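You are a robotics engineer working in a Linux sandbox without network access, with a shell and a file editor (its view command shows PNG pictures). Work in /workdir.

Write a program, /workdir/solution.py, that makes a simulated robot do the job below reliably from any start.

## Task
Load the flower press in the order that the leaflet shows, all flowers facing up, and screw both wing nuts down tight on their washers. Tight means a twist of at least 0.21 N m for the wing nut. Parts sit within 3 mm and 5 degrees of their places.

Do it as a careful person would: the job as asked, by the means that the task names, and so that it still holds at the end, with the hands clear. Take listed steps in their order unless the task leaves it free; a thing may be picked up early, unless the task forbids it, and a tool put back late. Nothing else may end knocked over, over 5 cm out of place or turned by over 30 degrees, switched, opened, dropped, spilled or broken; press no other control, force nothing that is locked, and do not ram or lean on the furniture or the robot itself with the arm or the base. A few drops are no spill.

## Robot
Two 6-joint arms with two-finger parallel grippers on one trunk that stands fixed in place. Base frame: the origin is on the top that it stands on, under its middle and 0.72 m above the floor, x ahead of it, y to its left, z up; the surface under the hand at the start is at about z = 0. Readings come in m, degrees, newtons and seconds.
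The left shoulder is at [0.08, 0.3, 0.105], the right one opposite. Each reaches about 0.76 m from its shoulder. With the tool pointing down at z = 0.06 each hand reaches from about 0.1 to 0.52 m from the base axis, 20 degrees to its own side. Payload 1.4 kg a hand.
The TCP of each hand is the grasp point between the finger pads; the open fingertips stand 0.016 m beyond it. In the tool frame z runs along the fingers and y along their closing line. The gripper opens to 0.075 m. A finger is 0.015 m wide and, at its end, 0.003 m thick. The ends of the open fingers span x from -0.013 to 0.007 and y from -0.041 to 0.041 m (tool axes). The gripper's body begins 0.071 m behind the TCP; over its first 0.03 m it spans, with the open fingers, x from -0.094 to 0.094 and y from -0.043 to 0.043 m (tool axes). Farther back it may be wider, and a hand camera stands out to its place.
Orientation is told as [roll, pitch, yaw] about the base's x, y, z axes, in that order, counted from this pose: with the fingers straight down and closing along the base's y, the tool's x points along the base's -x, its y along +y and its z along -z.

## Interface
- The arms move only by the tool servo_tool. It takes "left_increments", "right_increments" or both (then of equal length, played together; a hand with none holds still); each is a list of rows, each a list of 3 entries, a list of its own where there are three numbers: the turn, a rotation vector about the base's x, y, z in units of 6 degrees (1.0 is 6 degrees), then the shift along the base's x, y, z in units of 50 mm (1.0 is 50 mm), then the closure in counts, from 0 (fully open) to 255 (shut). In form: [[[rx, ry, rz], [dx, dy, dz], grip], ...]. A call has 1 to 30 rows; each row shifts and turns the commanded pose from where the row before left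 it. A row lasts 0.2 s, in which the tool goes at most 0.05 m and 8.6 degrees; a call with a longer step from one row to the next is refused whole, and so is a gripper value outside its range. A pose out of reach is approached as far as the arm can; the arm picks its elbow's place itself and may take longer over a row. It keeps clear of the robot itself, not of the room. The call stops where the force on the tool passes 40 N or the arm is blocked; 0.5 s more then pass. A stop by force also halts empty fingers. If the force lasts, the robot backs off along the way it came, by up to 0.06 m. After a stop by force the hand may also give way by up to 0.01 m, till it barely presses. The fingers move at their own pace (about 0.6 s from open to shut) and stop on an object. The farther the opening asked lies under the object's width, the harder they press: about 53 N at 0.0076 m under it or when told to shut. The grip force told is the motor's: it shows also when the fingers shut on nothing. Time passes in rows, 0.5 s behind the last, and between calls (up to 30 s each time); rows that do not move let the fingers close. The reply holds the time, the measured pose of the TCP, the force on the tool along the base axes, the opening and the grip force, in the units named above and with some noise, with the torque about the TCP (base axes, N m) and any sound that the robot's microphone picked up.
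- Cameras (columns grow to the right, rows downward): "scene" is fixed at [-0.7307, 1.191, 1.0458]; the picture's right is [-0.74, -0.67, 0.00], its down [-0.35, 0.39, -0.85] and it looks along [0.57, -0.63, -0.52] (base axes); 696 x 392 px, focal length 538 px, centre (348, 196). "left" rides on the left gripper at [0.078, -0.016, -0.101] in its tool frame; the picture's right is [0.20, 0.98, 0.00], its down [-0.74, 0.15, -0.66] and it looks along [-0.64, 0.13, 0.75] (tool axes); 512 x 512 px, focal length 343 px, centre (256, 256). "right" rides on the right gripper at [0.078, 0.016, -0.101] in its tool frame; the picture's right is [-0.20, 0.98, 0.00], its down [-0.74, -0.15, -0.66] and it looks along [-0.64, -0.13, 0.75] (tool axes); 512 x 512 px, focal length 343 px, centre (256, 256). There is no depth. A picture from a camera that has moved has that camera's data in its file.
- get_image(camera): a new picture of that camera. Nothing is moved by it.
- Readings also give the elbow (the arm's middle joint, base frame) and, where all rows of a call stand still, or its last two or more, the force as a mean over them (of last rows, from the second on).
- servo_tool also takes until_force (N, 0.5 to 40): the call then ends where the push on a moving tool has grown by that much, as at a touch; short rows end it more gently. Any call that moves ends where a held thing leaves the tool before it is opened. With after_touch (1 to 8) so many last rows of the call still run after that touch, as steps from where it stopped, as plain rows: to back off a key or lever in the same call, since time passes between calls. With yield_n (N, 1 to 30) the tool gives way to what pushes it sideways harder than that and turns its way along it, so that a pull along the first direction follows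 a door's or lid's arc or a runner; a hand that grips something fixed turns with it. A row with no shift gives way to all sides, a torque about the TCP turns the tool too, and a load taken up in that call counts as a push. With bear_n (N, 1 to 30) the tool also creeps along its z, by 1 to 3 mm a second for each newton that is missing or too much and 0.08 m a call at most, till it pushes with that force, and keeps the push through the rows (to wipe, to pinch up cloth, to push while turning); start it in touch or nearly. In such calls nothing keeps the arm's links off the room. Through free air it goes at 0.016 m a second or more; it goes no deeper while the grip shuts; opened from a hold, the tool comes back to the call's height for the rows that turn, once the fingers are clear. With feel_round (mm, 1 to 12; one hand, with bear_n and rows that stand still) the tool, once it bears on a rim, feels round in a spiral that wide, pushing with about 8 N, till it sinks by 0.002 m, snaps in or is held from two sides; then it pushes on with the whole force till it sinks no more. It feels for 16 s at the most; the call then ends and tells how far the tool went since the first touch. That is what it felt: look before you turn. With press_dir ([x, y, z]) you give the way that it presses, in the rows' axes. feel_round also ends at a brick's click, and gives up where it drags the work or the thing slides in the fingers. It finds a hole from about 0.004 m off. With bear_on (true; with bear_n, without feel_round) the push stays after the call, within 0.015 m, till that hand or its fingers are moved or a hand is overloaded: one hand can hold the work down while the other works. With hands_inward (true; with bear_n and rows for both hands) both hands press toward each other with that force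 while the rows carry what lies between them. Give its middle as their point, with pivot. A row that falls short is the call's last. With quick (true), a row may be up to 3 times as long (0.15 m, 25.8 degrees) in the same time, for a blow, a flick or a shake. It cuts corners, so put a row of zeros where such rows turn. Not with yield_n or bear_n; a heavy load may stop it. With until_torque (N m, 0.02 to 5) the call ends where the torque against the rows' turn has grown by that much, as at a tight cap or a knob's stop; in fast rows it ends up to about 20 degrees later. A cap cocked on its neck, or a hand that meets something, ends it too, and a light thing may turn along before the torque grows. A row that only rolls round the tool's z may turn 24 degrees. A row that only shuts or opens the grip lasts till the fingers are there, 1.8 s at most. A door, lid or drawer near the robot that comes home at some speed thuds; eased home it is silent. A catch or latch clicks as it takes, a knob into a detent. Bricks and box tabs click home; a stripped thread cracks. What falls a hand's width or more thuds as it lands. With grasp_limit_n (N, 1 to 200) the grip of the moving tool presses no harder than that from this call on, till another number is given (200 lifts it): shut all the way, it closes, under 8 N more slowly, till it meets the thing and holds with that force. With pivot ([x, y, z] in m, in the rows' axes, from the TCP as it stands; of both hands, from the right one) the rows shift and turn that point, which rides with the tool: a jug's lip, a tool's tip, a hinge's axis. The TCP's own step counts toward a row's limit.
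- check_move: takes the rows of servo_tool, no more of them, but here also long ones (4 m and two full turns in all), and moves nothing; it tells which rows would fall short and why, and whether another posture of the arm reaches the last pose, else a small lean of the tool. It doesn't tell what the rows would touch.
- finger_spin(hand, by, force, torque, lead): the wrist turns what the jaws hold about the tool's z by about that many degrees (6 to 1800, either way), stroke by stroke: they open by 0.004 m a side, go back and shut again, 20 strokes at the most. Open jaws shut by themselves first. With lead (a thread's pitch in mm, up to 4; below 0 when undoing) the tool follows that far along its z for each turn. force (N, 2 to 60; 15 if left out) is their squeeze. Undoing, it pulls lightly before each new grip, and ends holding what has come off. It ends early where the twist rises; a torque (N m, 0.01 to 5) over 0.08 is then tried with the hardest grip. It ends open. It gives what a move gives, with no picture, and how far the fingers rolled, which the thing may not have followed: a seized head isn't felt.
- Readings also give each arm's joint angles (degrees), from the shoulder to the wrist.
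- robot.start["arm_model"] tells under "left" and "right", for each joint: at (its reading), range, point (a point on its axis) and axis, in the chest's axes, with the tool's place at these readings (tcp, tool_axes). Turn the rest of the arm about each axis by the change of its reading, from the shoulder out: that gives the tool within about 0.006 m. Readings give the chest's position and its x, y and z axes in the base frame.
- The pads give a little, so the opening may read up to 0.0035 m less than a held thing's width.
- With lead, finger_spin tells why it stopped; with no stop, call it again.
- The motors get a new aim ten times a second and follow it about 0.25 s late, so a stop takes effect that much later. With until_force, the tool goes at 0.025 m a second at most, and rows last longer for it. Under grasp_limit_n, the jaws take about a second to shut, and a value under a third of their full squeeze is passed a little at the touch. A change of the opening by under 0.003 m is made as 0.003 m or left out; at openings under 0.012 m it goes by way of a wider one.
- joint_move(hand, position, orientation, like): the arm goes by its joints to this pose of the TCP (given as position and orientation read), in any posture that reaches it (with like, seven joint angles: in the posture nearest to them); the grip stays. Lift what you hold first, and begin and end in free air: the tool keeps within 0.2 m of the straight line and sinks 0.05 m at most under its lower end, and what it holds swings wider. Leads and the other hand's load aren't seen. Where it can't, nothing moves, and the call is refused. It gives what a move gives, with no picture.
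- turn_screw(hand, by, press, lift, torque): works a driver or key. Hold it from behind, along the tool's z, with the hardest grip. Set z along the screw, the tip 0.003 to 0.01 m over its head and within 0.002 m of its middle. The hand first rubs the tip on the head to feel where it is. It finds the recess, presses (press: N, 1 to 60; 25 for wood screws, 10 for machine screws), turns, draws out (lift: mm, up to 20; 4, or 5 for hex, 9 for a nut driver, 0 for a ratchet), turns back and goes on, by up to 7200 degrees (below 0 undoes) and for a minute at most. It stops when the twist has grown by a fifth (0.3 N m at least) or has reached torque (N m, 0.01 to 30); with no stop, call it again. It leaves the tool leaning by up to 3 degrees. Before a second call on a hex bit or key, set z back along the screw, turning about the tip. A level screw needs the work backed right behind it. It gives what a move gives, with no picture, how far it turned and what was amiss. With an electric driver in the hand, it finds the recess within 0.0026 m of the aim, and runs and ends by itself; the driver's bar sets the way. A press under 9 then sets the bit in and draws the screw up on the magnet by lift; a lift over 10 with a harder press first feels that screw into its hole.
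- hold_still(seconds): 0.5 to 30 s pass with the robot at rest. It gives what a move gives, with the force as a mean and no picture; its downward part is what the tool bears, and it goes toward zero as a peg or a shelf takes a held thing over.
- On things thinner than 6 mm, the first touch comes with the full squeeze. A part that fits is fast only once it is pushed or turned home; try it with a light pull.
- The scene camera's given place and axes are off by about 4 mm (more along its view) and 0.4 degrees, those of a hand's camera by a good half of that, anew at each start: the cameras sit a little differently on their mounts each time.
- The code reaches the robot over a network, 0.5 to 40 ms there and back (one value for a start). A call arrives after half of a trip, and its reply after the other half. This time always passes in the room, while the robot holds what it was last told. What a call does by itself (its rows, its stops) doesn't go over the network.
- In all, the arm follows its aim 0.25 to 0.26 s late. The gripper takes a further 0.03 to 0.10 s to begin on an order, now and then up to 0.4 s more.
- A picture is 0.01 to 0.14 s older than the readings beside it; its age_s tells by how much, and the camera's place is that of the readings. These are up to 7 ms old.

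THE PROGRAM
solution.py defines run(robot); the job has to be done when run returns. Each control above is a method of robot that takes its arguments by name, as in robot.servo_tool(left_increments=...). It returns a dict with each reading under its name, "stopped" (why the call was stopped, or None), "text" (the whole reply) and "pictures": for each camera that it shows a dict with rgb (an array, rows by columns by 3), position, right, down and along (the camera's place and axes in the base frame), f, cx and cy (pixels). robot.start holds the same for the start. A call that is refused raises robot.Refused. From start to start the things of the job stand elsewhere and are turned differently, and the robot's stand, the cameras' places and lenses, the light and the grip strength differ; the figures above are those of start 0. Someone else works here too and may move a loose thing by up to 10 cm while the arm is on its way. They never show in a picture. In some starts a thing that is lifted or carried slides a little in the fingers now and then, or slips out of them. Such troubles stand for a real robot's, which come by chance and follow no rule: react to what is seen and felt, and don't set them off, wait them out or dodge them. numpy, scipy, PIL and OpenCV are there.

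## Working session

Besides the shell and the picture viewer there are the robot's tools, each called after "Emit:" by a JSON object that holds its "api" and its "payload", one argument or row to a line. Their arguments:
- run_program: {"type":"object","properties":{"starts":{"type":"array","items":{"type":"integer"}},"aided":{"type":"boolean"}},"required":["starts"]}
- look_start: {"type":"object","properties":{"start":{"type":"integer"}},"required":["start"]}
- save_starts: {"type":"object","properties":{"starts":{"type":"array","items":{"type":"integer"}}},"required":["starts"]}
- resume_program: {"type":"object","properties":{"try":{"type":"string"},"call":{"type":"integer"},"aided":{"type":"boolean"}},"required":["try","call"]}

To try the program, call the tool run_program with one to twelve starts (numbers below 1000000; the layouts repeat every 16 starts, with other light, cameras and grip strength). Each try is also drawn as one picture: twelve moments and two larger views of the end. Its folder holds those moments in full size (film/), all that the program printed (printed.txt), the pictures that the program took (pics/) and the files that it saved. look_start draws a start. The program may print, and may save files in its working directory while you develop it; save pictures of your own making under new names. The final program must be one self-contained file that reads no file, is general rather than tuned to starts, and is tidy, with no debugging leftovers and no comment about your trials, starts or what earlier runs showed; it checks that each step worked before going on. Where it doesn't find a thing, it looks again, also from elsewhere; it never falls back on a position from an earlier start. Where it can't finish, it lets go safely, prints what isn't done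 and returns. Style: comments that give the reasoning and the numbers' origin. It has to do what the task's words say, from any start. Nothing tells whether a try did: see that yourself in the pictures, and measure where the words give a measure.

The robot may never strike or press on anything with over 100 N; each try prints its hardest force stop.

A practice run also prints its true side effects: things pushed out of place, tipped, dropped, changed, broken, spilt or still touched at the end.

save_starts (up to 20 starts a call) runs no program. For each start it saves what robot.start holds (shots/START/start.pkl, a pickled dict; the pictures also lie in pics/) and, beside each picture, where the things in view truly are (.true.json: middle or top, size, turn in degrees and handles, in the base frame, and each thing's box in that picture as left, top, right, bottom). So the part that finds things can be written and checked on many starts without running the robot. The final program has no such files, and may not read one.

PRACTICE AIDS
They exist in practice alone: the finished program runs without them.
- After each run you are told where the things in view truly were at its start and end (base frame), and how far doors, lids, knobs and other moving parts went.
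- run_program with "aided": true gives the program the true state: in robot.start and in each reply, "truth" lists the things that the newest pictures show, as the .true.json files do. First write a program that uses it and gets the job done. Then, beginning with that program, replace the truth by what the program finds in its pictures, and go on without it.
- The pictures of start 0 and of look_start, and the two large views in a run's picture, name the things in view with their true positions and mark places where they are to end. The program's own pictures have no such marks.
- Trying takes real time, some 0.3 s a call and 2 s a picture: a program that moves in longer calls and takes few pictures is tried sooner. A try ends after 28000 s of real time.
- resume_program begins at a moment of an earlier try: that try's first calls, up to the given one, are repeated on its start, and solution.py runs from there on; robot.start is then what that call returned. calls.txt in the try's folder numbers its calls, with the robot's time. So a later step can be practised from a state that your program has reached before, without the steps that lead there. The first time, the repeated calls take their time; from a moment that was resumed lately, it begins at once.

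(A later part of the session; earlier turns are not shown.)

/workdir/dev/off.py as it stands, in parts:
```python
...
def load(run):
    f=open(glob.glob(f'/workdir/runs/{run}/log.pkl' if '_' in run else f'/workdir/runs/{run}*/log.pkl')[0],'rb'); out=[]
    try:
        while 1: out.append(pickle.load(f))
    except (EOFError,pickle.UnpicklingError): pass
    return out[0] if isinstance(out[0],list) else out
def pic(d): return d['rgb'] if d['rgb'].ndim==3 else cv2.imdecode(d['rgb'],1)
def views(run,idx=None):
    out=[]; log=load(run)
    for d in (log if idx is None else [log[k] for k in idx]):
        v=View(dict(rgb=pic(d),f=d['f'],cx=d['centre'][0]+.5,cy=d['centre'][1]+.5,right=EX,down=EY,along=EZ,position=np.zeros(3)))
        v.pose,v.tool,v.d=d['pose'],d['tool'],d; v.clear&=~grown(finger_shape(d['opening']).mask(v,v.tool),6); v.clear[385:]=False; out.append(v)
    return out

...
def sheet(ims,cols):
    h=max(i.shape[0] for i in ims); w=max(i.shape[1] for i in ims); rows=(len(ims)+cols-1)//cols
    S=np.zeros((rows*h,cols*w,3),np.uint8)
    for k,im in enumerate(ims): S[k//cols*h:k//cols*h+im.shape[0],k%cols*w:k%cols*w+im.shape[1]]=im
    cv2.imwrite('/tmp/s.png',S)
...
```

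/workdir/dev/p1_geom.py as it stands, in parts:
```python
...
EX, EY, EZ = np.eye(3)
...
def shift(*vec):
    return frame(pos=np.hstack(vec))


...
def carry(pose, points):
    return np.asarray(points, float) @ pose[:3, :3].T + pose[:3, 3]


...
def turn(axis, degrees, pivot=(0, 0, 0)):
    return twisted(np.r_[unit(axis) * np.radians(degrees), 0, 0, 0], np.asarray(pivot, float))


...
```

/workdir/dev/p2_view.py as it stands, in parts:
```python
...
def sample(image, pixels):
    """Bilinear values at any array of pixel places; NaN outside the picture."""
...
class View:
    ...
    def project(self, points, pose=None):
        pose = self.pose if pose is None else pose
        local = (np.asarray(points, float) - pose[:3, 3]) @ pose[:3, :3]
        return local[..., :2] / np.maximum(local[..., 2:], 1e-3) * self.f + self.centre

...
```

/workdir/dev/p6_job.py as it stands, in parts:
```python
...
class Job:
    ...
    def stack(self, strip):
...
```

Emit:
{"api": "run_program", "payload": {
  "starts": [96,97,99,100,102,103,105,107,108,109,110,111],
  "aided": true
}}

```text
start 96: the program ran to its end; ended at 90 s after 85 calls; force stops 0; side effects: none; picture: runs/025_start96/film.png
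truly, at the start (base frame, m): corrugated card pad middle [0.275, 0.195, 0.017], turned 0.0 degrees; flower blotter middle [0.275, -0.177, 0.016], turned 0.0 degrees; corrugated card pad middle [0.275, 0.277, 0.017], turned 0.0 degrees; flower blotter middle [0.275, -0.259, 0.016], turned 0.0 degrees; corrugated card pad middle [0.275, 0.359, 0.017], turned 0.0 degrees; flower blotter middle [0.275, -0.095, 0.016], turned 0.0 degrees; corrugated card pad middle [0.275, 0.441, 0.017], turned 0.0 degrees; flower press lid middle [0.275, -0.34, 0.02], turned 0.0 degrees; wing nut middle [0.066, 0.117, 0.005], turned -18.0 degrees; flower press base middle [0.275, 0.05, 0.033], turned -90.0 degrees; project board middle [0.275, 0.05, 0.008], turned -90.0 degrees; leaflet middle [0.502, -0.057, 0.273], turned -91.0 degrees; filled resin mould middle [0.7, 0.33, 0.146], turned 90.0 degrees; yellow t-shirt middle [0.14, 0.64, 0.032], its own corners (two of the hem, then the upper outer ends) [[0.144, 0.561, 0.001], [0.141, 0.633, 0.001], [0.244, 0.679, 0.001], [0.065, 0.579, 0.001]], the middle of its top edge [0.165, 0.734, 0.002], 21% lying open; dish of teal paint middle [0.71, 0.44, 0.148], turned 90.0 degrees
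truly, at the end (base frame, m): corrugated card pad middle [0.275, 0.195, 0.017], turned 0.0 degrees; flower blotter middle [0.275, -0.177, 0.016], turned 0.0 degrees; corrugated card pad middle [0.275, 0.277, 0.017], turned 0.0 degrees; flower blotter middle [0.275, -0.259, 0.016], turned 0.0 degrees; corrugated card pad middle [0.275, 0.359, 0.017], turned 0.0 degrees; flower blotter middle [0.275, -0.095, 0.016], turned 0.0 degrees; corrugated card pad middle [0.275, 0.441, 0.017], turned 0.0 degrees; flower press lid middle [0.275, -0.34, 0.02], turned 0.0 degrees; wing nut middle [0.066, 0.117, 0.005], turned -18.0 degrees; flower press base middle [0.275, 0.05, 0.033], turned -90.0 degrees; project board middle [0.275, 0.05, 0.008], turned -90.0 degrees; filled resin mould middle [0.7, 0.33, 0.146], turned 90.0 degrees; yellow t-shirt middle [0.14, 0.64, 0.032], its own corners (two of the hem, then the upper outer ends) [[0.144, 0.561, 0.001], [0.141, 0.633, 0.001], [0.244, 0.679, 0.001], [0.065, 0.579, 0.001]], the middle of its top edge [0.165, 0.734, 0.002], 21% lying open; leaflet middle [0.503, -0.057, 0.273], turned -91.0 degrees; dish of teal paint middle [0.71, 0.44, 0.148], turned 90.0 degrees; filled resin mould middle [0.765, 0.33, 0.146], turned 90.0 degrees

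start 97: the program ran to its end; ended at 90 s after 85 calls; force stops 0; side effects: none; picture: runs/025_start97/film.png
truly, at the start (base frame, m): corrugated card pad middle [0.275, 0.195, 0.017], turned 0.0 degrees; flower blotter middle [0.275, -0.177, 0.016], turned 0.0 degrees; corrugated card pad middle [0.275, 0.277, 0.017], turned 0.0 degrees; flower blotter middle [0.275, -0.259, 0.016], turned 0.0 degrees; corrugated card pad middle [0.275, 0.359, 0.017], turned 0.0 degrees; flower blotter middle [0.275, -0.095, 0.016], turned 0.0 degrees; corrugated card pad middle [0.275, 0.441, 0.017], turned 0.0 degrees; flower press lid middle [0.275, -0.34, 0.02], turned 0.0 degrees; wing nut middle [0.072, 0.054, 0.005], turned 112.0 degrees; wing nut middle [0.099, 0.158, 0.005], turned 146.0 degrees; flower press base middle [0.275, 0.05, 0.033], turned -90.0 degrees; project board middle [0.275, 0.05, 0.008], turned -90.0 degrees; leaflet middle [0.502, 0.042, 0.273], turned -88.0 degrees; filled resin mould middle [0.7, 0.33, 0.146], turned 90.0 degrees; yellow t-shirt middle [0.14, 0.64, 0.032], its own corners (two of the hem, then the upper outer ends) [[0.144, 0.561, 0.001], [0.141, 0.633, 0.001], [0.244, 0.679, 0.001], [0.065, 0.579, 0.001]], the middle of its top edge [0.165, 0.734, 0.002], 21% lying open; dish of teal paint middle [0.71, 0.44, 0.148], turned 90.0 degrees
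truly, at the end (base frame, m): corrugated card pad middle [0.275, 0.195, 0.017], turned 0.0 degrees; flower blotter middle [0.275, -0.177, 0.016], turned 0.0 degrees; corrugated card pad middle [0.275, 0.277, 0.017], turned 0.0 degrees; flower blotter middle [0.275, -0.259, 0.016], turned 0.0 degrees; corrugated card pad middle [0.275, 0.359, 0.017], turned 0.0 degrees; flower blotter middle [0.275, -0.095, 0.016], turned 0.0 degrees; corrugated card pad middle [0.275, 0.441, 0.017], turned 0.0 degrees; flower press lid middle [0.275, -0.34, 0.02], turned 0.0 degrees; wing nut middle [0.072, 0.054, 0.005], turned 112.0 degrees; wing nut middle [0.099, 0.158, 0.005], turned 146.0 degrees; flower press base middle [0.275, 0.05, 0.033], turned -90.0 degrees; project board middle [0.275, 0.05, 0.008], turned -90.0 degrees; leaflet middle [0.502, 0.042, 0.273], turned -88.0 degrees; filled resin mould middle [0.7, 0.33, 0.146], turned 90.0 degrees; yellow t-shirt middle [0.14, 0.64, 0.032], its own corners (two of the hem, then the upper outer ends) [[0.144, 0.561, 0.001], [0.141, 0.633, 0.001], [0.244, 0.679, 0.001], [0.065, 0.579, 0.001]], the middle of its top edge [0.165, 0.734, 0.002], 21% lying open; dish of teal paint middle [0.71, 0.44, 0.148], turned 90.0 degrees

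start 99: the program ran to its end; ended at 88 s after 85 calls; force stops 0; side effects: none; picture: runs/025_start99/film.png
truly, at the start (base frame, m): corrugated card pad middle [0.275, 0.195, 0.017], turned 0.0 degrees; flower blotter middle [0.275, -0.177, 0.016], turned 0.0 degrees; corrugated card pad middle [0.275, 0.277, 0.017], turned 0.0 degrees; flower blotter middle [0.275, -0.259, 0.016], turned 0.0 degrees; corrugated card pad middle [0.275, 0.359, 0.017], turned 0.0 degrees; flower blotter middle [0.275, -0.095, 0.016], turned 0.0 degrees; corrugated card pad middle [0.275, 0.441, 0.017], turned 0.0 degrees; flower press lid middle [0.275, -0.34, 0.02], turned 0.0 degrees; washer middle [0.19, 0.025, 0.017], turned -90.0 degrees; washer middle [0.19, -0.025, 0.017], turned -90.0 degrees; wing nut middle [0.157, 0.127, 0.01], turned -28.0 degrees; wing nut middle [0.067, 0.118, 0.005], turned -119.0 degrees; flower press base middle [0.275, 0.05, 0.033], turned -90.0 degrees; project board middle [0.275, 0.05, 0.008], turned -90.0 degrees; leaflet middle [0.529, 0.102, 0.273], turned -96.0 degrees; yellow t-shirt middle [0.14, 0.64, 0.032], its own corners (two of the hem, then the upper outer ends) [[0.144, 0.561, 0.001], [0.141, 0.633, 0.001], [0.244, 0.679, 0.001], [0.065, 0.579, 0.001]], the middle of its top edge [0.165, 0.734, 0.002], 21% lying open
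truly, at the end (base frame, m): corrugated card pad middle [0.275, 0.195, 0.017], turned 0.0 degrees; flower blotter middle [0.275, -0.177, 0.016], turned 0.0 degrees; corrugated card pad middle [0.275, 0.277, 0.017], turned 0.0 degrees; flower blotter middle [0.275, -0.259, 0.016], turned 0.0 degrees; corrugated card pad middle [0.275, 0.359, 0.017], turned 0.0 degrees; flower blotter middle [0.275, -0.095, 0.016], turned 0.0 degrees; corrugated card pad middle [0.275, 0.441, 0.017], turned 0.0 degrees; flower press lid middle [0.275, -0.34, 0.02], turned 0.0 degrees; washer middle [0.19, 0.025, 0.017], turned -90.0 degrees; washer middle [0.19, -0.025, 0.017], turned -90.0 degrees; wing nut middle [0.157, 0.127, 0.01], turned -28.0 degrees; wing nut middle [0.067, 0.118, 0.005], turned -119.0 degrees; flower press base middle [0.275, 0.05, 0.033], turned -90.0 degrees; project board middle [0.275, 0.05, 0.008], turned -90.0 degrees; leaflet middle [0.529, 0.102, 0.273], turned -96.0 degrees; filled resin mould middle [0.7, 0.33, 0.146], turned 90.0 degrees

start 100: the program ran to its end; ended at 87 s after 85 calls; force stops 0; side effects: none; picture: runs/025_start100/film.png
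truly, at the start (base frame, m): corrugated card pad middle [0.275, 0.195, 0.017], turned 0.0 degrees; flower blotter middle [0.275, -0.177, 0.016], turned 0.0 degrees; corrugated card pad middle [0.275, 0.277, 0.017], turned 0.0 degrees; flower blotter middle [0.275, -0.259, 0.016], turned 0.0 degrees; corrugated card pad middle [0.275, 0.359, 0.017], turned 0.0 degrees; flower blotter middle [0.275, -0.095, 0.016], turned 0.0 degrees; corrugated card pad middle [0.275, 0.441, 0.017], turned 0.0 degrees; flower press lid middle [0.275, -0.34, 0.02], turned 0.0 degrees; washer middle [0.19, 0.025, 0.017], turned -90.0 degrees; washer middle [0.19, -0.025, 0.017], turned -90.0 degrees; wing nut middle [0.14, 0.143, 0.005], turned -67.0 degrees; wing nut middle [0.149, 0.058, 0.008], turned -102.0 degrees; flower press base middle [0.275, 0.05, 0.033], turned -90.0 degrees; project board middle [0.275, 0.05, 0.008], turned -90.0 degrees; leaflet middle [0.518, 0.123, 0.273], turned -89.0 degrees; yellow t-shirt middle [0.14, 0.64, 0.032], its own corners (two of the hem, then the upper outer ends) [[0.144, 0.561, 0.001], [0.141, 0.633, 0.001], [0.244, 0.679, 0.001], [0.065, 0.579, 0.001]], the middle of its top edge [0.165, 0.734, 0.002], 21% lying open
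truly, at the end (base frame, m): corrugated card pad middle [0.275, 0.195, 0.017], turned 0.0 degrees; flower blotter middle [0.275, -0.177, 0.016], turned 0.0 degrees; corrugated card pad middle [0.275, 0.277, 0.017], turned 0.0 degrees; flower blotter middle [0.275, -0.259, 0.016], turned 0.0 degrees; corrugated card pad middle [0.275, 0.359, 0.017], turned 0.0 degrees; flower blotter middle [0.275, -0.095, 0.016], turned 0.0 degrees; corrugated card pad middle [0.275, 0.441, 0.017], turned 0.0 degrees; flower press lid middle [0.275, -0.34, 0.02], turned 0.0 degrees; washer middle [0.19, 0.025, 0.017], turned -90.0 degrees; washer middle [0.19, -0.025, 0.017], turned -90.0 degrees; wing nut middle [0.14, 0.143, 0.005], turned -67.0 degrees; wing nut middle [0.149, 0.058, 0.008], turned -102.0 degrees; flower press base middle [0.275, 0.05, 0.033], turned -90.0 degrees; leaflet middle [0.518, 0.123, 0.273], turned -89.0 degrees; project board middle [0.275, 0.05, 0.008], turned -90.0 degrees; yellow t-shirt middle [0.14, 0.64, 0.032], its own corners (two of the hem, then the upper outer ends) [[0.144, 0.561, 0.001], [0.141, 0.633, 0.001], [0.244, 0.679, 0.001], [0.065, 0.579, 0.001]], the middle of its top edge [0.165, 0.734, 0.002], 21% lying open

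start 102: the program ran to its end; ended at 91 s after 85 calls; force stops 0; side effects: none; picture: runs/025_start102/film.png
truly, at the start (base frame, m): corrugated card pad middle [0.275, 0.195, 0.017], turned 0.0 degrees; flower blotter middle [0.275, -0.177, 0.016], turned 0.0 degrees; corrugated card pad middle [0.275, 0.277, 0.017], turned 0.0 degrees; flower blotter middle [0.275, -0.259, 0.016], turned 0.0 degrees; corrugated card pad middle [0.275, 0.359, 0.017], turned 0.0 degrees; flower blotter middle [0.275, -0.095, 0.016], turned 0.0 degrees; corrugated card pad middle [0.275, 0.441, 0.017], turned 0.0 degrees; flower press lid middle [0.275, -0.34, 0.02], turned 0.0 degrees; wing nut middle [0.21, 0.119, 0.011], turned 34.0 degrees; wing nut middle [0.097, -0.013, 0.005], turned -6.0 degrees; flower press base middle [0.275, 0.05, 0.033], turned -90.0 degrees; project board middle [0.275, 0.05, 0.008], turned -90.0 degrees; leaflet middle [0.516, 0.024, 0.273], turned -94.0 degrees; yellow t-shirt middle [0.14, 0.64, 0.032], its own corners (two of the hem, then the upper outer ends) [[0.144, 0.561, 0.001], [0.141, 0.633, 0.001], [0.244, 0.679, 0.001], [0.065, 0.579, 0.001]], the middle of its top edge [0.165, 0.734, 0.002], 21% lying open; gift tag rack middle [0.715, -0.26, 0.147], turned 90.0 degrees; round gift tag middle [0.715, -0.332, 0.154], turned 90.0 degrees
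truly, at the end (base frame, m): corrugated card pad middle [0.275, 0.195, 0.017], turned 0.0 degrees; flower blotter middle [0.275, -0.177, 0.016], turned 0.0 degrees; corrugated card pad middle [0.275, 0.277, 0.017], turned 0.0 degrees; flower blotter middle [0.275, -0.259, 0.016], turned 0.0 degrees; corrugated card pad middle [0.275, 0.359, 0.017], turned 0.0 degrees; flower blotter middle [0.275, -0.095, 0.016], turned 0.0 degrees; corrugated card pad middle [0.275, 0.441, 0.017], turned 0.0 degrees; flower press lid middle [0.275, -0.34, 0.02], turned 0.0 degrees; wing nut middle [0.21, 0.119, 0.011], turned 34.0 degrees; wing nut middle [0.097, -0.013, 0.005], turned -6.0 degrees; flower press base middle [0.275, 0.05, 0.033], turned -90.0 degrees; project board middle [0.275, 0.05, 0.008], turned -90.0 degrees; leaflet middle [0.516, 0.024, 0.273], turned -94.0 degrees; yellow t-shirt middle [0.14, 0.64, 0.032], its own corners (two of the hem, then the upper outer ends) [[0.144, 0.561, 0.001], [0.141, 0.633, 0.001], [0.244, 0.679, 0.001], [0.065, 0.579, 0.001]], the middle of its top edge [0.165, 0.734, 0.002], 21% lying open; filled resin mould middle [0.7, 0.33, 0.146], turned 90.0 degrees

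start 103: the program ran to its end; ended at 89 s after 85 calls; force stops 0; side effects: none; picture: runs/025_start103/film.png
truly, at the start (base frame, m): corrugated card pad middle [0.275, 0.195, 0.017], turned 0.0 degrees; flower blotter middle [0.275, -0.177, 0.016], turned 0.0 degrees; corrugated card pad middle [0.275, 0.277, 0.017], turned 0.0 degrees; flower blotter middle [0.275, -0.259, 0.016], turned 0.0 degrees; corrugated card pad middle [0.275, 0.359, 0.017], turned 0.0 degrees; flower blotter middle [0.275, -0.095, 0.016], turned 0.0 degrees; corrugated card pad middle [0.275, 0.441, 0.017], turned 0.0 degrees; flower press lid middle [0.275, -0.34, 0.02], turned 0.0 degrees; washer middle [0.19, 0.025, 0.017], turned -90.0 degrees; washer middle [0.19, -0.025, 0.017], turned -90.0 degrees; wing nut middle [0.216, 0.135, 0.011], turned -102.0 degrees; wing nut middle [0.121, -0.071, 0.005], turned 115.0 degrees; flower press base middle [0.275, 0.05, 0.033], turned -90.0 degrees; project board middle [0.275, 0.05, 0.008], turned -90.0 degrees; leaflet middle [0.509, 0.02, 0.273], turned -94.0 degrees; yellow t-shirt middle [0.14, 0.64, 0.032], its own corners (two of the hem, then the upper outer ends) [[0.144, 0.561, 0.001], [0.141, 0.633, 0.001], [0.244, 0.679, 0.001], [0.065, 0.579, 0.001]], the middle of its top edge [0.165, 0.734, 0.002], 21% lying open
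truly, at the end (base frame, m): corrugated card pad middle [0.275, 0.195, 0.017], turned 0.0 degrees; flower blotter middle [0.275, -0.177, 0.016], turned 0.0 degrees; corrugated card pad middle [0.275, 0.277, 0.017], turned 0.0 degrees; flower blotter middle [0.275, -0.259, 0.016], turned 0.0 degrees; corrugated card pad middle [0.275, 0.359, 0.017], turned 0.0 degrees; flower blotter middle [0.275, -0.095, 0.016], turned 0.0 degrees; corrugated card pad middle [0.275, 0.441, 0.017], turned 0.0 degrees; flower press lid middle [0.275, -0.34, 0.02], turned 0.0 degrees; washer middle [0.19, 0.025, 0.017], turned -90.0 degrees; washer middle [0.19, -0.025, 0.017], turned -90.0 degrees; wing nut middle [0.216, 0.135, 0.011], turned -102.0 degrees; wing nut middle [0.121, -0.071, 0.005], turned 115.0 degrees; flower press base middle [0.275, 0.05, 0.033], turned -90.0 degrees; project board middle [0.275, 0.05, 0.008], turned -90.0 degrees; leaflet middle [0.509, 0.02, 0.273], turned -94.0 degrees; yellow t-shirt middle [0.14, 0.64, 0.032], its own corners (two of the hem, then the upper outer ends) [[0.144, 0.561, 0.001], [0.141, 0.633, 0.001], [0.244, 0.679, 0.001], [0.065, 0.579, 0.001]], the middle of its top edge [0.165, 0.734, 0.002], 21% lying open

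start 105: the program ran to its end; ended at 89 s after 85 calls; force stops 0; side effects: none; picture: runs/025_start105/film.png
truly, at the start (base frame, m): corrugated card pad middle [0.275, 0.195, 0.017], turned 0.0 degrees; flower blotter middle [0.275, -0.177, 0.016], turned 0.0 degrees; corrugated card pad middle [0.275, 0.277, 0.017], turned 0.0 degrees; flower blotter middle [0.275, -0.259, 0.016], turned 0.0 degrees; corrugated card pad middle [0.275, 0.359, 0.017], turned 0.0 degrees; flower blotter middle [0.275, -0.095, 0.016], turned 0.0 degrees; corrugated card pad middle [0.275, 0.441, 0.017], turned 0.0 degrees; flower press lid middle [0.275, -0.34, 0.02], turned 0.0 degrees; wing nut middle [0.123, 0.17, 0.005], turned -117.0 degrees; flower press base middle [0.275, 0.05, 0.033], turned -90.0 degrees; project board middle [0.275, 0.05, 0.008], turned -90.0 degrees; leaflet middle [0.526, -0.034, 0.273], turned -94.0 degrees; filled resin mould middle [0.7, 0.33, 0.146], turned 90.0 degrees; yellow t-shirt middle [0.14, 0.64, 0.032], its own corners (two of the hem, then the upper outer ends) [[0.144, 0.561, 0.001], [0.141, 0.633, 0.001], [0.244, 0.679, 0.001], [0.065, 0.579, 0.001]], the middle of its top edge [0.165, 0.734, 0.002], 21% lying open; dish of teal paint middle [0.71, 0.44, 0.148], turned 90.0 degrees
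truly, at the end (base frame, m): corrugated card pad middle [0.275, 0.195, 0.017], turned 0.0 degrees; flower blotter middle [0.275, -0.177, 0.016], turned 0.0 degrees; corrugated card pad middle [0.275, 0.277, 0.017], turned 0.0 degrees; flower blotter middle [0.275, -0.259, 0.016], turned 0.0 degrees; corrugated card pad middle [0.275, 0.359, 0.017], turned 0.0 degrees; flower blotter middle [0.275, -0.095, 0.016], turned 0.0 degrees; corrugated card pad middle [0.275, 0.441, 0.017], turned 0.0 degrees; flower press lid middle [0.275, -0.34, 0.02], turned 0.0 degrees; wing nut middle [0.123, 0.17, 0.005], turned -117.0 degrees; flower press base middle [0.275, 0.05, 0.033], turned -90.0 degrees; project board middle [0.275, 0.05, 0.008], turned -90.0 degrees; filled resin mould middle [0.7, 0.33, 0.146], turned 90.0 degrees; yellow t-shirt middle [0.14, 0.64, 0.032], its own corners (two of the hem, then the upper outer ends) [[0.144, 0.561, 0.001], [0.141, 0.633, 0.001], [0.244, 0.679, 0.001], [0.065, 0.579, 0.001]], the middle of its top edge [0.165, 0.734, 0.002], 21% lying open; leaflet middle [0.526, -0.034, 0.273], turned -94.0 degrees; dish of teal paint middle [0.71, 0.44, 0.148], turned 90.0 degrees; leaflet middle [0.037, -0.403, -0.187], turned -90.0 degrees

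start 107: the program ran to its end; ended at 90 s after 85 calls; force stops 0; side effects: none; picture: runs/025_start107/film.png
truly, at the start (base frame, m): corrugated card pad middle [0.275, 0.195, 0.017], turned 0.0 degrees; flower blotter middle [0.275, -0.177, 0.016], turned 0.0 degrees; corrugated card pad middle [0.275, 0.277, 0.017], turned 0.0 degrees; flower blotter middle [0.275, -0.259, 0.016], turned 0.0 degrees; corrugated card pad middle [0.275, 0.359, 0.017], turned 0.0 degrees; flower blotter middle [0.275, -0.095, 0.016], turned 0.0 degrees; corrugated card pad middle [0.275, 0.441, 0.017], turned 0.0 degrees; flower press lid middle [0.275, -0.34, 0.02], turned 0.0 degrees; wing nut middle [0.08, 0.09, 0.005], turned 66.0 degrees; wing nut middle [0.109, -0.058, 0.005], turned 147.0 degrees; flower press base middle [0.275, 0.05, 0.033], turned -90.0 degrees; project board middle [0.275, 0.05, 0.008], turned -90.0 degrees; leaflet middle [0.522, -0.033, 0.273], turned -87.0 degrees; yellow t-shirt middle [0.14, 0.64, 0.032], its own corners (two of the hem, then the upper outer ends) [[0.144, 0.561, 0.001], [0.141, 0.633, 0.001], [0.244, 0.679, 0.001], [0.065, 0.579, 0.001]], the middle of its top edge [0.165, 0.734, 0.002], 21% lying open; gift tag rack middle [0.715, -0.26, 0.147], turned 90.0 degrees; round gift tag middle [0.715, -0.332, 0.154], turned 90.0 degrees
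truly, at the end (base frame, m): corrugated card pad middle [0.275, 0.195, 0.017], turned 0.0 degrees; flower blotter middle [0.275, -0.177, 0.016], turned 0.0 degrees; corrugated card pad middle [0.275, 0.277, 0.017], turned 0.0 degrees; flower blotter middle [0.275, -0.259, 0.016], turned 0.0 degrees; corrugated card pad middle [0.275, 0.359, 0.017], turned 0.0 degrees; flower blotter middle [0.275, -0.095, 0.016], turned 0.0 degrees; corrugated card pad middle [0.275, 0.441, 0.017], turned 0.0 degrees; flower press lid middle [0.275, -0.34, 0.02], turned 0.0 degrees; wing nut middle [0.08, 0.09, 0.005], turned 66.0 degrees; wing nut middle [0.109, -0.058, 0.005], turned 147.0 degrees; flower press base middle [0.275, 0.05, 0.033], turned -90.0 degrees; project board middle [0.275, 0.05, 0.008], turned -90.0 degrees; leaflet middle [0.522, -0.033, 0.273], turned -87.0 degrees; filled resin mould middle [0.7, 0.33, 0.146], turned 90.0 degrees; yellow t-shirt middle [0.14, 0.64, 0.032], its own corners (two of the hem, then the upper outer ends) [[0.144, 0.561, 0.001], [0.141, 0.633, 0.001], [0.244, 0.679, 0.001], [0.065, 0.579, 0.001]], the middle of its top edge [0.165, 0.734, 0.002], 21% lying open; dish of teal paint middle [0.71, 0.44, 0.148], turned 90.0 degrees

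start 108: the program ran to its end; ended at 80 s after 68 calls; force stops 0; side effects: none; picture: runs/025_start108/film.png
truly, at the start (base frame, m): corrugated card pad middle [0.275, 0.395, 0.017], turned 0.0 degrees; flower blotter middle [0.275, 0.023, 0.016], turned 0.0 degrees; corrugated card pad middle [0.275, 0.477, 0.017], turned 0.0 degrees; flower blotter middle [0.275, -0.059, 0.016], turned 0.0 degrees; corrugated card pad middle [0.275, 0.559, 0.017], turned 0.0 degrees; flower blotter middle [0.275, 0.105, 0.016], turned 0.0 degrees; flower press lid middle [0.275, -0.14, 0.02], turned 0.0 degrees; flower press base middle [0.275, 0.25, 0.033], turned -90.0 degrees; project board middle [0.275, 0.25, 0.008], turned -90.0 degrees; leaflet middle [0.521, 0.223, 0.273], turned -84.0 degrees; badge shell middle [0.725, -0.28, 0.143], turned 90.0 degrees; badge shell middle [0.725, -0.355, 0.143], turned 90.0 degrees; badge shell middle [0.725, -0.43, 0.143], turned 90.0 degrees; round gift tag middle [0.715, -0.132, 0.154], turned 90.0 degrees; ink pad middle [0.75, 0.15, 0.148], turned -90.0 degrees
truly, at the end (base frame, m): corrugated card pad middle [0.275, 0.395, 0.017], turned 0.0 degrees; flower blotter middle [0.275, 0.023, 0.016], turned 0.0 degrees; corrugated card pad middle [0.275, 0.477, 0.017], turned 0.0 degrees; flower blotter middle [0.275, -0.059, 0.016], turned 0.0 degrees; corrugated card pad middle [0.275, 0.559, 0.017], turned 0.0 degrees; flower blotter middle [0.275, 0.105, 0.016], turned 0.0 degrees; corrugated card pad middle [0.275, 0.641, 0.017], turned 0.0 degrees; flower press lid middle [0.275, -0.14, 0.02], turned 0.0 degrees; flower press base middle [0.275, 0.25, 0.033], turned -90.0 degrees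; project board middle [0.275, 0.25, 0.008], turned -90.0 degrees; leaflet middle [0.521, 0.223, 0.273], turned -84.0 degrees; ink pad middle [0.75, 0.15, 0.148], turned -90.0 degrees; craft mat middle [0.76, 0.35, 0.141], turned 90.0 degrees; pine plaque middle [0.76, 0.41, 0.149], turned 90.0 degrees

start 109: the program crashed; ended at 72 s after 76 calls; force stops 0; side effects: none; picture: runs/025_start109/film.png
truly, at the start (base frame, m): corrugated card pad middle [0.275, 0.195, 0.017], turned 0.0 degrees; flower blotter middle [0.275, -0.177, 0.016], turned 0.0 degrees; corrugated card pad middle [0.275, 0.277, 0.017], turned 0.0 degrees; flower blotter middle [0.275, -0.259, 0.016], turned 0.0 degrees; corrugated card pad middle [0.275, 0.359, 0.017], turned 0.0 degrees; flower blotter middle [0.275, -0.095, 0.016], turned 0.0 degrees; corrugated card pad middle [0.275, 0.441, 0.017], turned 0.0 degrees; flower press lid middle [0.275, -0.34, 0.02], turned 0.0 degrees; wing nut middle [0.144, -0.041, 0.006], turned -60.0 degrees; wing nut middle [0.069, 0.044, 0.005], turned 76.0 degrees; flower press base middle [0.275, 0.05, 0.033], turned -90.0 degrees; project board middle [0.275, 0.05, 0.008], turned -90.0 degrees; leaflet middle [0.518, 0.081, 0.273], turned -85.0 degrees; yellow t-shirt middle [0.14, 0.64, 0.032], its own corners (two of the hem, then the upper outer ends) [[0.144, 0.561, 0.001], [0.141, 0.633, 0.001], [0.244, 0.679, 0.001], [0.065, 0.579, 0.001]], the middle of its top edge [0.165, 0.734, 0.002], 21% lying open; gift tag rack middle [0.715, -0.26, 0.147], turned 90.0 degrees; round gift tag middle [0.715, -0.332, 0.154], turned 90.0 degrees
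truly, at the end (base frame, m): corrugated card pad middle [0.275, 0.195, 0.017], turned 0.0 degrees; flower blotter middle [0.275, -0.177, 0.016], turned 0.0 degrees; corrugated card pad middle [0.275, 0.277, 0.017], turned 0.0 degrees; flower blotter middle [0.275, -0.259, 0.016], turned 0.0 degrees; corrugated card pad middle [0.275, 0.359, 0.017], turned 0.0 degrees; flower blotter middle [0.275, -0.095, 0.016], turned 0.0 degrees; corrugated card pad middle [0.275, 0.441, 0.017], turned 0.0 degrees; flower press lid middle [0.275, -0.34, 0.02], turned 0.0 degrees; washer middle [0.19, 0.025, 0.017], turned -90.0 degrees; wing nut middle [0.144, -0.041, 0.006], turned -60.0 degrees; wing nut middle [0.069, 0.044, 0.005], turned 76.0 degrees; flower press base middle [0.275, 0.05, 0.033], turned -90.0 degrees; project board middle [0.275, 0.05, 0.008], turned -90.0 degrees; leaflet middle [0.518, 0.081, 0.273], turned -85.0 degrees
Traceback (most recent call last):
  File "solution.py", line 1227, in run
    leaflet(L,[((.30,.25,.39),-30,65),((.25,.25,.35),-20,72)])
    ~~~~~~~^^^^^^^^^^^^^^^^^^^^^^^^^^^^^^^^^^^^^^^^^^^^^^^^^^^
  File "solution.py", line 1213, in leaflet
    a.move(a.to_mat@home)
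    ~~~~~~^^^^^^^^^^^^^^^
  File "solution.py", line 826, in move
    raise Trouble(f"the {self.hand} hand does not reach {np.round(goal[:3, 3], 3)}")
<run_path>.Trouble: the left hand does not reach [0.03 0.22 0.14]

start 110: the program crashed; ended at 65 s after 71 calls; force stops 0; side effects: none; picture: runs/025_start110/film.png
truly, at the start (base frame, m): corrugated card pad middle [0.275, 0.195, 0.017], turned 0.0 degrees; flower blotter middle [0.275, -0.177, 0.016], turned 0.0 degrees; corrugated card pad middle [0.275, 0.277, 0.017], turned 0.0 degrees; flower blotter middle [0.275, -0.259, 0.016], turned 0.0 degrees; corrugated card pad middle [0.275, 0.359, 0.017], turned 0.0 degrees; flower blotter middle [0.275, -0.095, 0.016], turned 0.0 degrees; corrugated card pad middle [0.275, 0.441, 0.017], turned 0.0 degrees; flower press lid middle [0.275, -0.34, 0.02], turned 0.0 degrees; wing nut middle [0.213, 0.103, 0.011], turned -68.0 degrees; wing nut middle [0.144, 0.09, 0.006], turned 32.0 degrees; flower press base middle [0.275, 0.05, 0.033], turned -90.0 degrees; project board middle [0.275, 0.05, 0.008], turned -90.0 degrees; leaflet middle [0.518, 0.072, 0.273], turned -91.0 degrees; project board middle [0.085, 0.338, -0.156], turned -90.0 degrees; yellow t-shirt middle [0.14, 0.64, 0.032], its own corners (two of the hem, then the upper outer ends) [[0.144, 0.561, 0.001], [0.141, 0.633, 0.001], [0.244, 0.679, 0.001], [0.065, 0.579, 0.001]], the middle of its top edge [0.165, 0.734, 0.002], 21% lying open; gift tag rack middle [0.715, -0.26, 0.147], turned 90.0 degrees
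truly, at the end (base frame, m): corrugated card pad middle [0.275, 0.195, 0.017], turned 0.0 degrees; flower blotter middle [0.275, -0.177, 0.016], turned 0.0 degrees; corrugated card pad middle [0.275, 0.277, 0.017], turned 0.0 degrees; flower blotter middle [0.275, -0.259, 0.016], turned 0.0 degrees; corrugated card pad middle [0.275, 0.359, 0.017], turned 0.0 degrees; flower blotter middle [0.275, -0.095, 0.016], turned 0.0 degrees; corrugated card pad middle [0.275, 0.441, 0.017], turned 0.0 degrees; flower press lid middle [0.275, -0.34, 0.02], turned 0.0 degrees; washer middle [0.19, 0.025, 0.017], turned -90.0 degrees; washer middle [0.19, -0.025, 0.017], turned -90.0 degrees; wing nut middle [0.213, 0.103, 0.011], turned -68.0 degrees; wing nut middle [0.144, 0.09, 0.006], turned 32.0 degrees; flower press base middle [0.275, 0.05, 0.033], turned -90.0 degrees; project board middle [0.275, 0.05, 0.008], turned -90.0 degrees; leaflet middle [0.518, 0.072, 0.273], turned -91.0 degrees; project board middle [0.085, 0.338, -0.156], turned -90.0 degrees
Traceback (most recent call last):
  File "solution.py", line 1227, in run
    leaflet(L,[((.30,.25,.39),-30,65),((.25,.25,.35),-20,72)])
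    ~~~~~~~^^^^^^^^^^^^^^^^^^^^^^^^^^^^^^^^^^^^^^^^^^^^^^^^^^^
  File "solution.py", line 1213, in leaflet
    a.move(a.to_mat@home)
    ~~~~~~^^^^^^^^^^^^^^^
  File "solution.py", line 826, in move
    raise Trouble(f"the {self.hand} hand does not reach {np.round(goal[:3, 3], 3)}")
<run_path>.Trouble: the left hand does not reach [0.03 0.24 0.14]

start 111: the program ran to its end; ended at 89 s after 85 calls; force stops 0; side effects: none; picture: runs/025_start111/film.png
truly, at the start (base frame, m): corrugated card pad middle [0.275, 0.195, 0.017], turned 0.0 degrees; flower blotter middle [0.275, -0.177, 0.016], turned 0.0 degrees; corrugated card pad middle [0.275, 0.277, 0.017], turned 0.0 degrees; flower blotter middle [0.275, -0.259, 0.016], turned 0.0 degrees; corrugated card pad middle [0.275, 0.359, 0.017], turned 0.0 degrees; flower blotter middle [0.275, -0.095, 0.016], turned 0.0 degrees; corrugated card pad middle [0.275, 0.441, 0.017], turned 0.0 degrees; flower press lid middle [0.275, -0.34, 0.02], turned 0.0 degrees; wing nut middle [0.09, -0.006, 0.005], turned 150.0 degrees; wing nut middle [0.206, 0.098, 0.011], turned -133.0 degrees; flower press base middle [0.275, 0.05, 0.033], turned -90.0 degrees; project board middle [0.275, 0.05, 0.008], turned -90.0 degrees; leaflet middle [0.508, -0.017, 0.273], turned -87.0 degrees; filled resin mould middle [0.7, 0.33, 0.146], turned 90.0 degrees; yellow t-shirt middle [0.14, 0.64, 0.032], its own corners (two of the hem, then the upper outer ends) [[0.144, 0.561, 0.001], [0.141, 0.633, 0.001], [0.244, 0.679, 0.001], [0.065, 0.579, 0.001]], the middle of its top edge [0.165, 0.734, 0.002], 21% lying open; dish of teal paint middle [0.71, 0.44, 0.148], turned 90.0 degrees
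truly, at the end (base frame, m): corrugated card pad middle [0.275, 0.195, 0.017], turned 0.0 degrees; flower blotter middle [0.275, -0.177, 0.016], turned 0.0 degrees; corrugated card pad middle [0.275, 0.277, 0.017], turned 0.0 degrees; flower blotter middle [0.275, -0.259, 0.016], turned 0.0 degrees; corrugated card pad middle [0.275, 0.359, 0.017], turned 0.0 degrees; flower blotter middle [0.275, -0.095, 0.016], turned 0.0 degrees; corrugated card pad middle [0.275, 0.441, 0.017], turned 0.0 degrees; flower press lid middle [0.275, -0.34, 0.02], turned 0.0 degrees; wing nut middle [0.09, -0.006, 0.005], turned 150.0 degrees; wing nut middle [0.206, 0.098, 0.011], turned -133.0 degrees; flower press base middle [0.275, 0.05, 0.033], turned -90.0 degrees; project board middle [0.275, 0.05, 0.008], turned -90.0 degrees; leaflet middle [0.508, -0.017, 0.273], turned -87.0 degrees; yellow t-shirt middle [0.14, 0.64, 0.032], its own corners (two of the hem, then the upper outer ends) [[0.144, 0.561, 0.001], [0.141, 0.633, 0.001], [0.244, 0.679, 0.001], [0.065, 0.579, 0.001]], the middle of its top edge [0.165, 0.734, 0.002], 21% lying open; filled resin mould middle [0.7, 0.33, 0.146], turned 90.0 degrees; leaflet middle [0.037, -0.403, -0.187], turned -90.0 degrees
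```

```bash
cd /workdir/dev
cat ../runs/025*/debug.txt | grep -v "look" | cut -c1-150; cat > t22.py <<'EOF'
exec(open('/workdir/dev/off.py').read())
ims=[]
for s in (96,99,105,108):
    for d in load(f'025_start{s}'):
        if d['tag']=='leaflet': ims.append(cv2.rotate(pic(d)[:300,:,::-1].copy(),cv2.ROTATE_180))
sheet(ims,3)
EOF
python3 t22.py
```

```text
[0 #4] skip right (-0.04, -0.2, 0.12) 45
[0 #4] skip right (0, -0.15, 0.12) 90
[0 #4] skip right (-0.04, -0.15, 0.1) 130
[1 #7] skip right (-0.06, -0.15, 0.11) 30
[7 #27] skip left (-0.13, 0.12, 0.12) -100
[7 #28] skip left (-0.12, 0.0, 0.1) -130
[13 #45] skip left (-0.06, 0, 0.11) -30
[11 #40] skip left (-0.13, 0.12, 0.12) -100
[11 #41] skip left (-0.12, 0.0, 0.1) -130
[11 #42] skip left (-0.06, 0, 0.11) -30
[11 #43] skip left (0, 0.045, 0.1) -90
```

View /tmp/s.png

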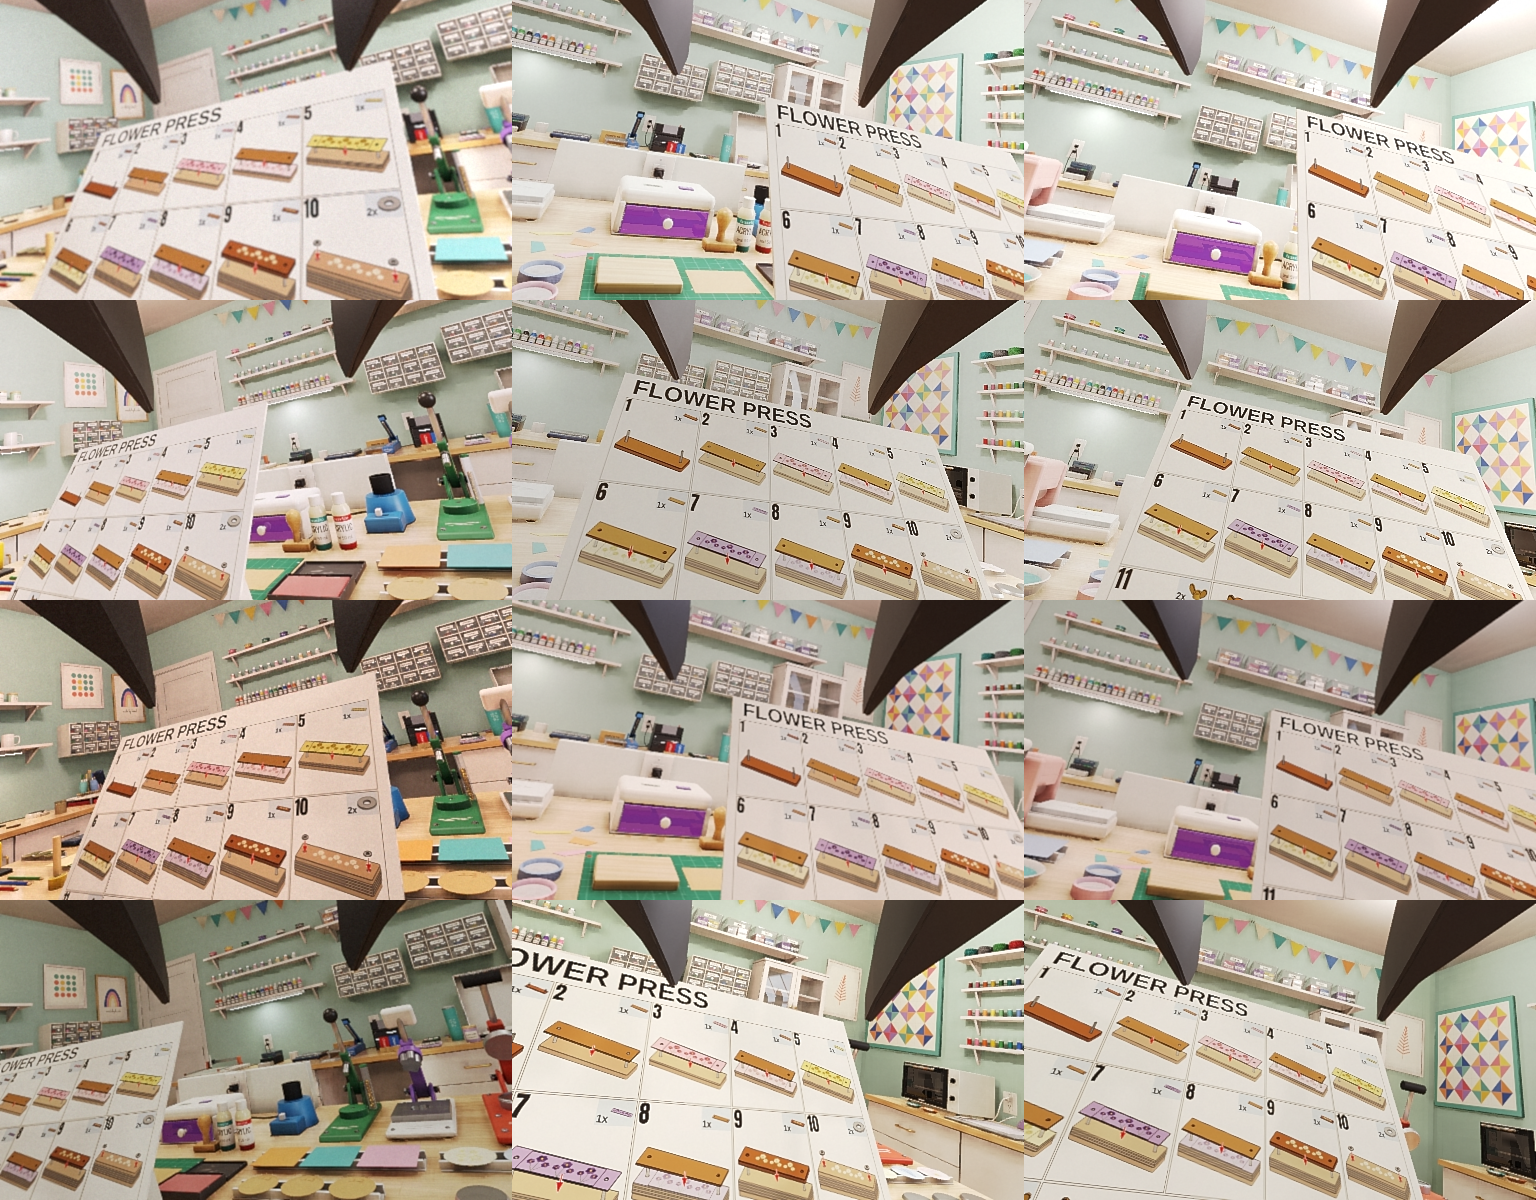

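```bash
cd /workdir/dev; cat > t22.py <<'EOF'
exec(open('/workdir/dev/off.py').read())
ims=[]
for s in (99,102,105,111):
    to_mat=pickle.load(open(f'/workdir/runs/025_start{s}/kin.pkl','rb'))[2]
    t=json.load(open(f'/workdir/shots/{s%16}/pics/000_scene.true.json')); t=t['things'] if isinstance(t,dict) else t
    lf=[x for x in t if x['name']=='leaflet' and x['centre'][2]>0][0]
    P=shift(lf['centre'][0]-.275,lf['centre'][1]-.05,0)@turn(EZ,lf['yaw']+90)@shift(-.0965,0,.14)@turn(EY,27)
    for v in [v for v in views(f'025_start{s}') if v.d['tag']=='leaflet'][:2]:
        u,w=np.meshgrid(np.arange(.24,-.24,-.0007),np.arange(.32,.08,-.0007))
        im=np.nan_to_num(sample(v.rgb,v.project(carry(P,np.stack([0*u,u,w],-1))))).astype(np.uint8)[...,::-1].copy()
        for a in np.arange(-.2,.21,.1): cv2.line(im,(int((.24-a)/.0007),0),(int((.24-a)/.0007),8),(0,0,255))
        for a in np.arange(.1,.31,.05): cv2.line(im,(0,int((.32-a)/.0007)),(8,int((.32-a)/.0007)),(0,0,255))
        ims.append(im)
sheet(ims,2)
EOF
python3 t22.py
```

```text
(no output)
```

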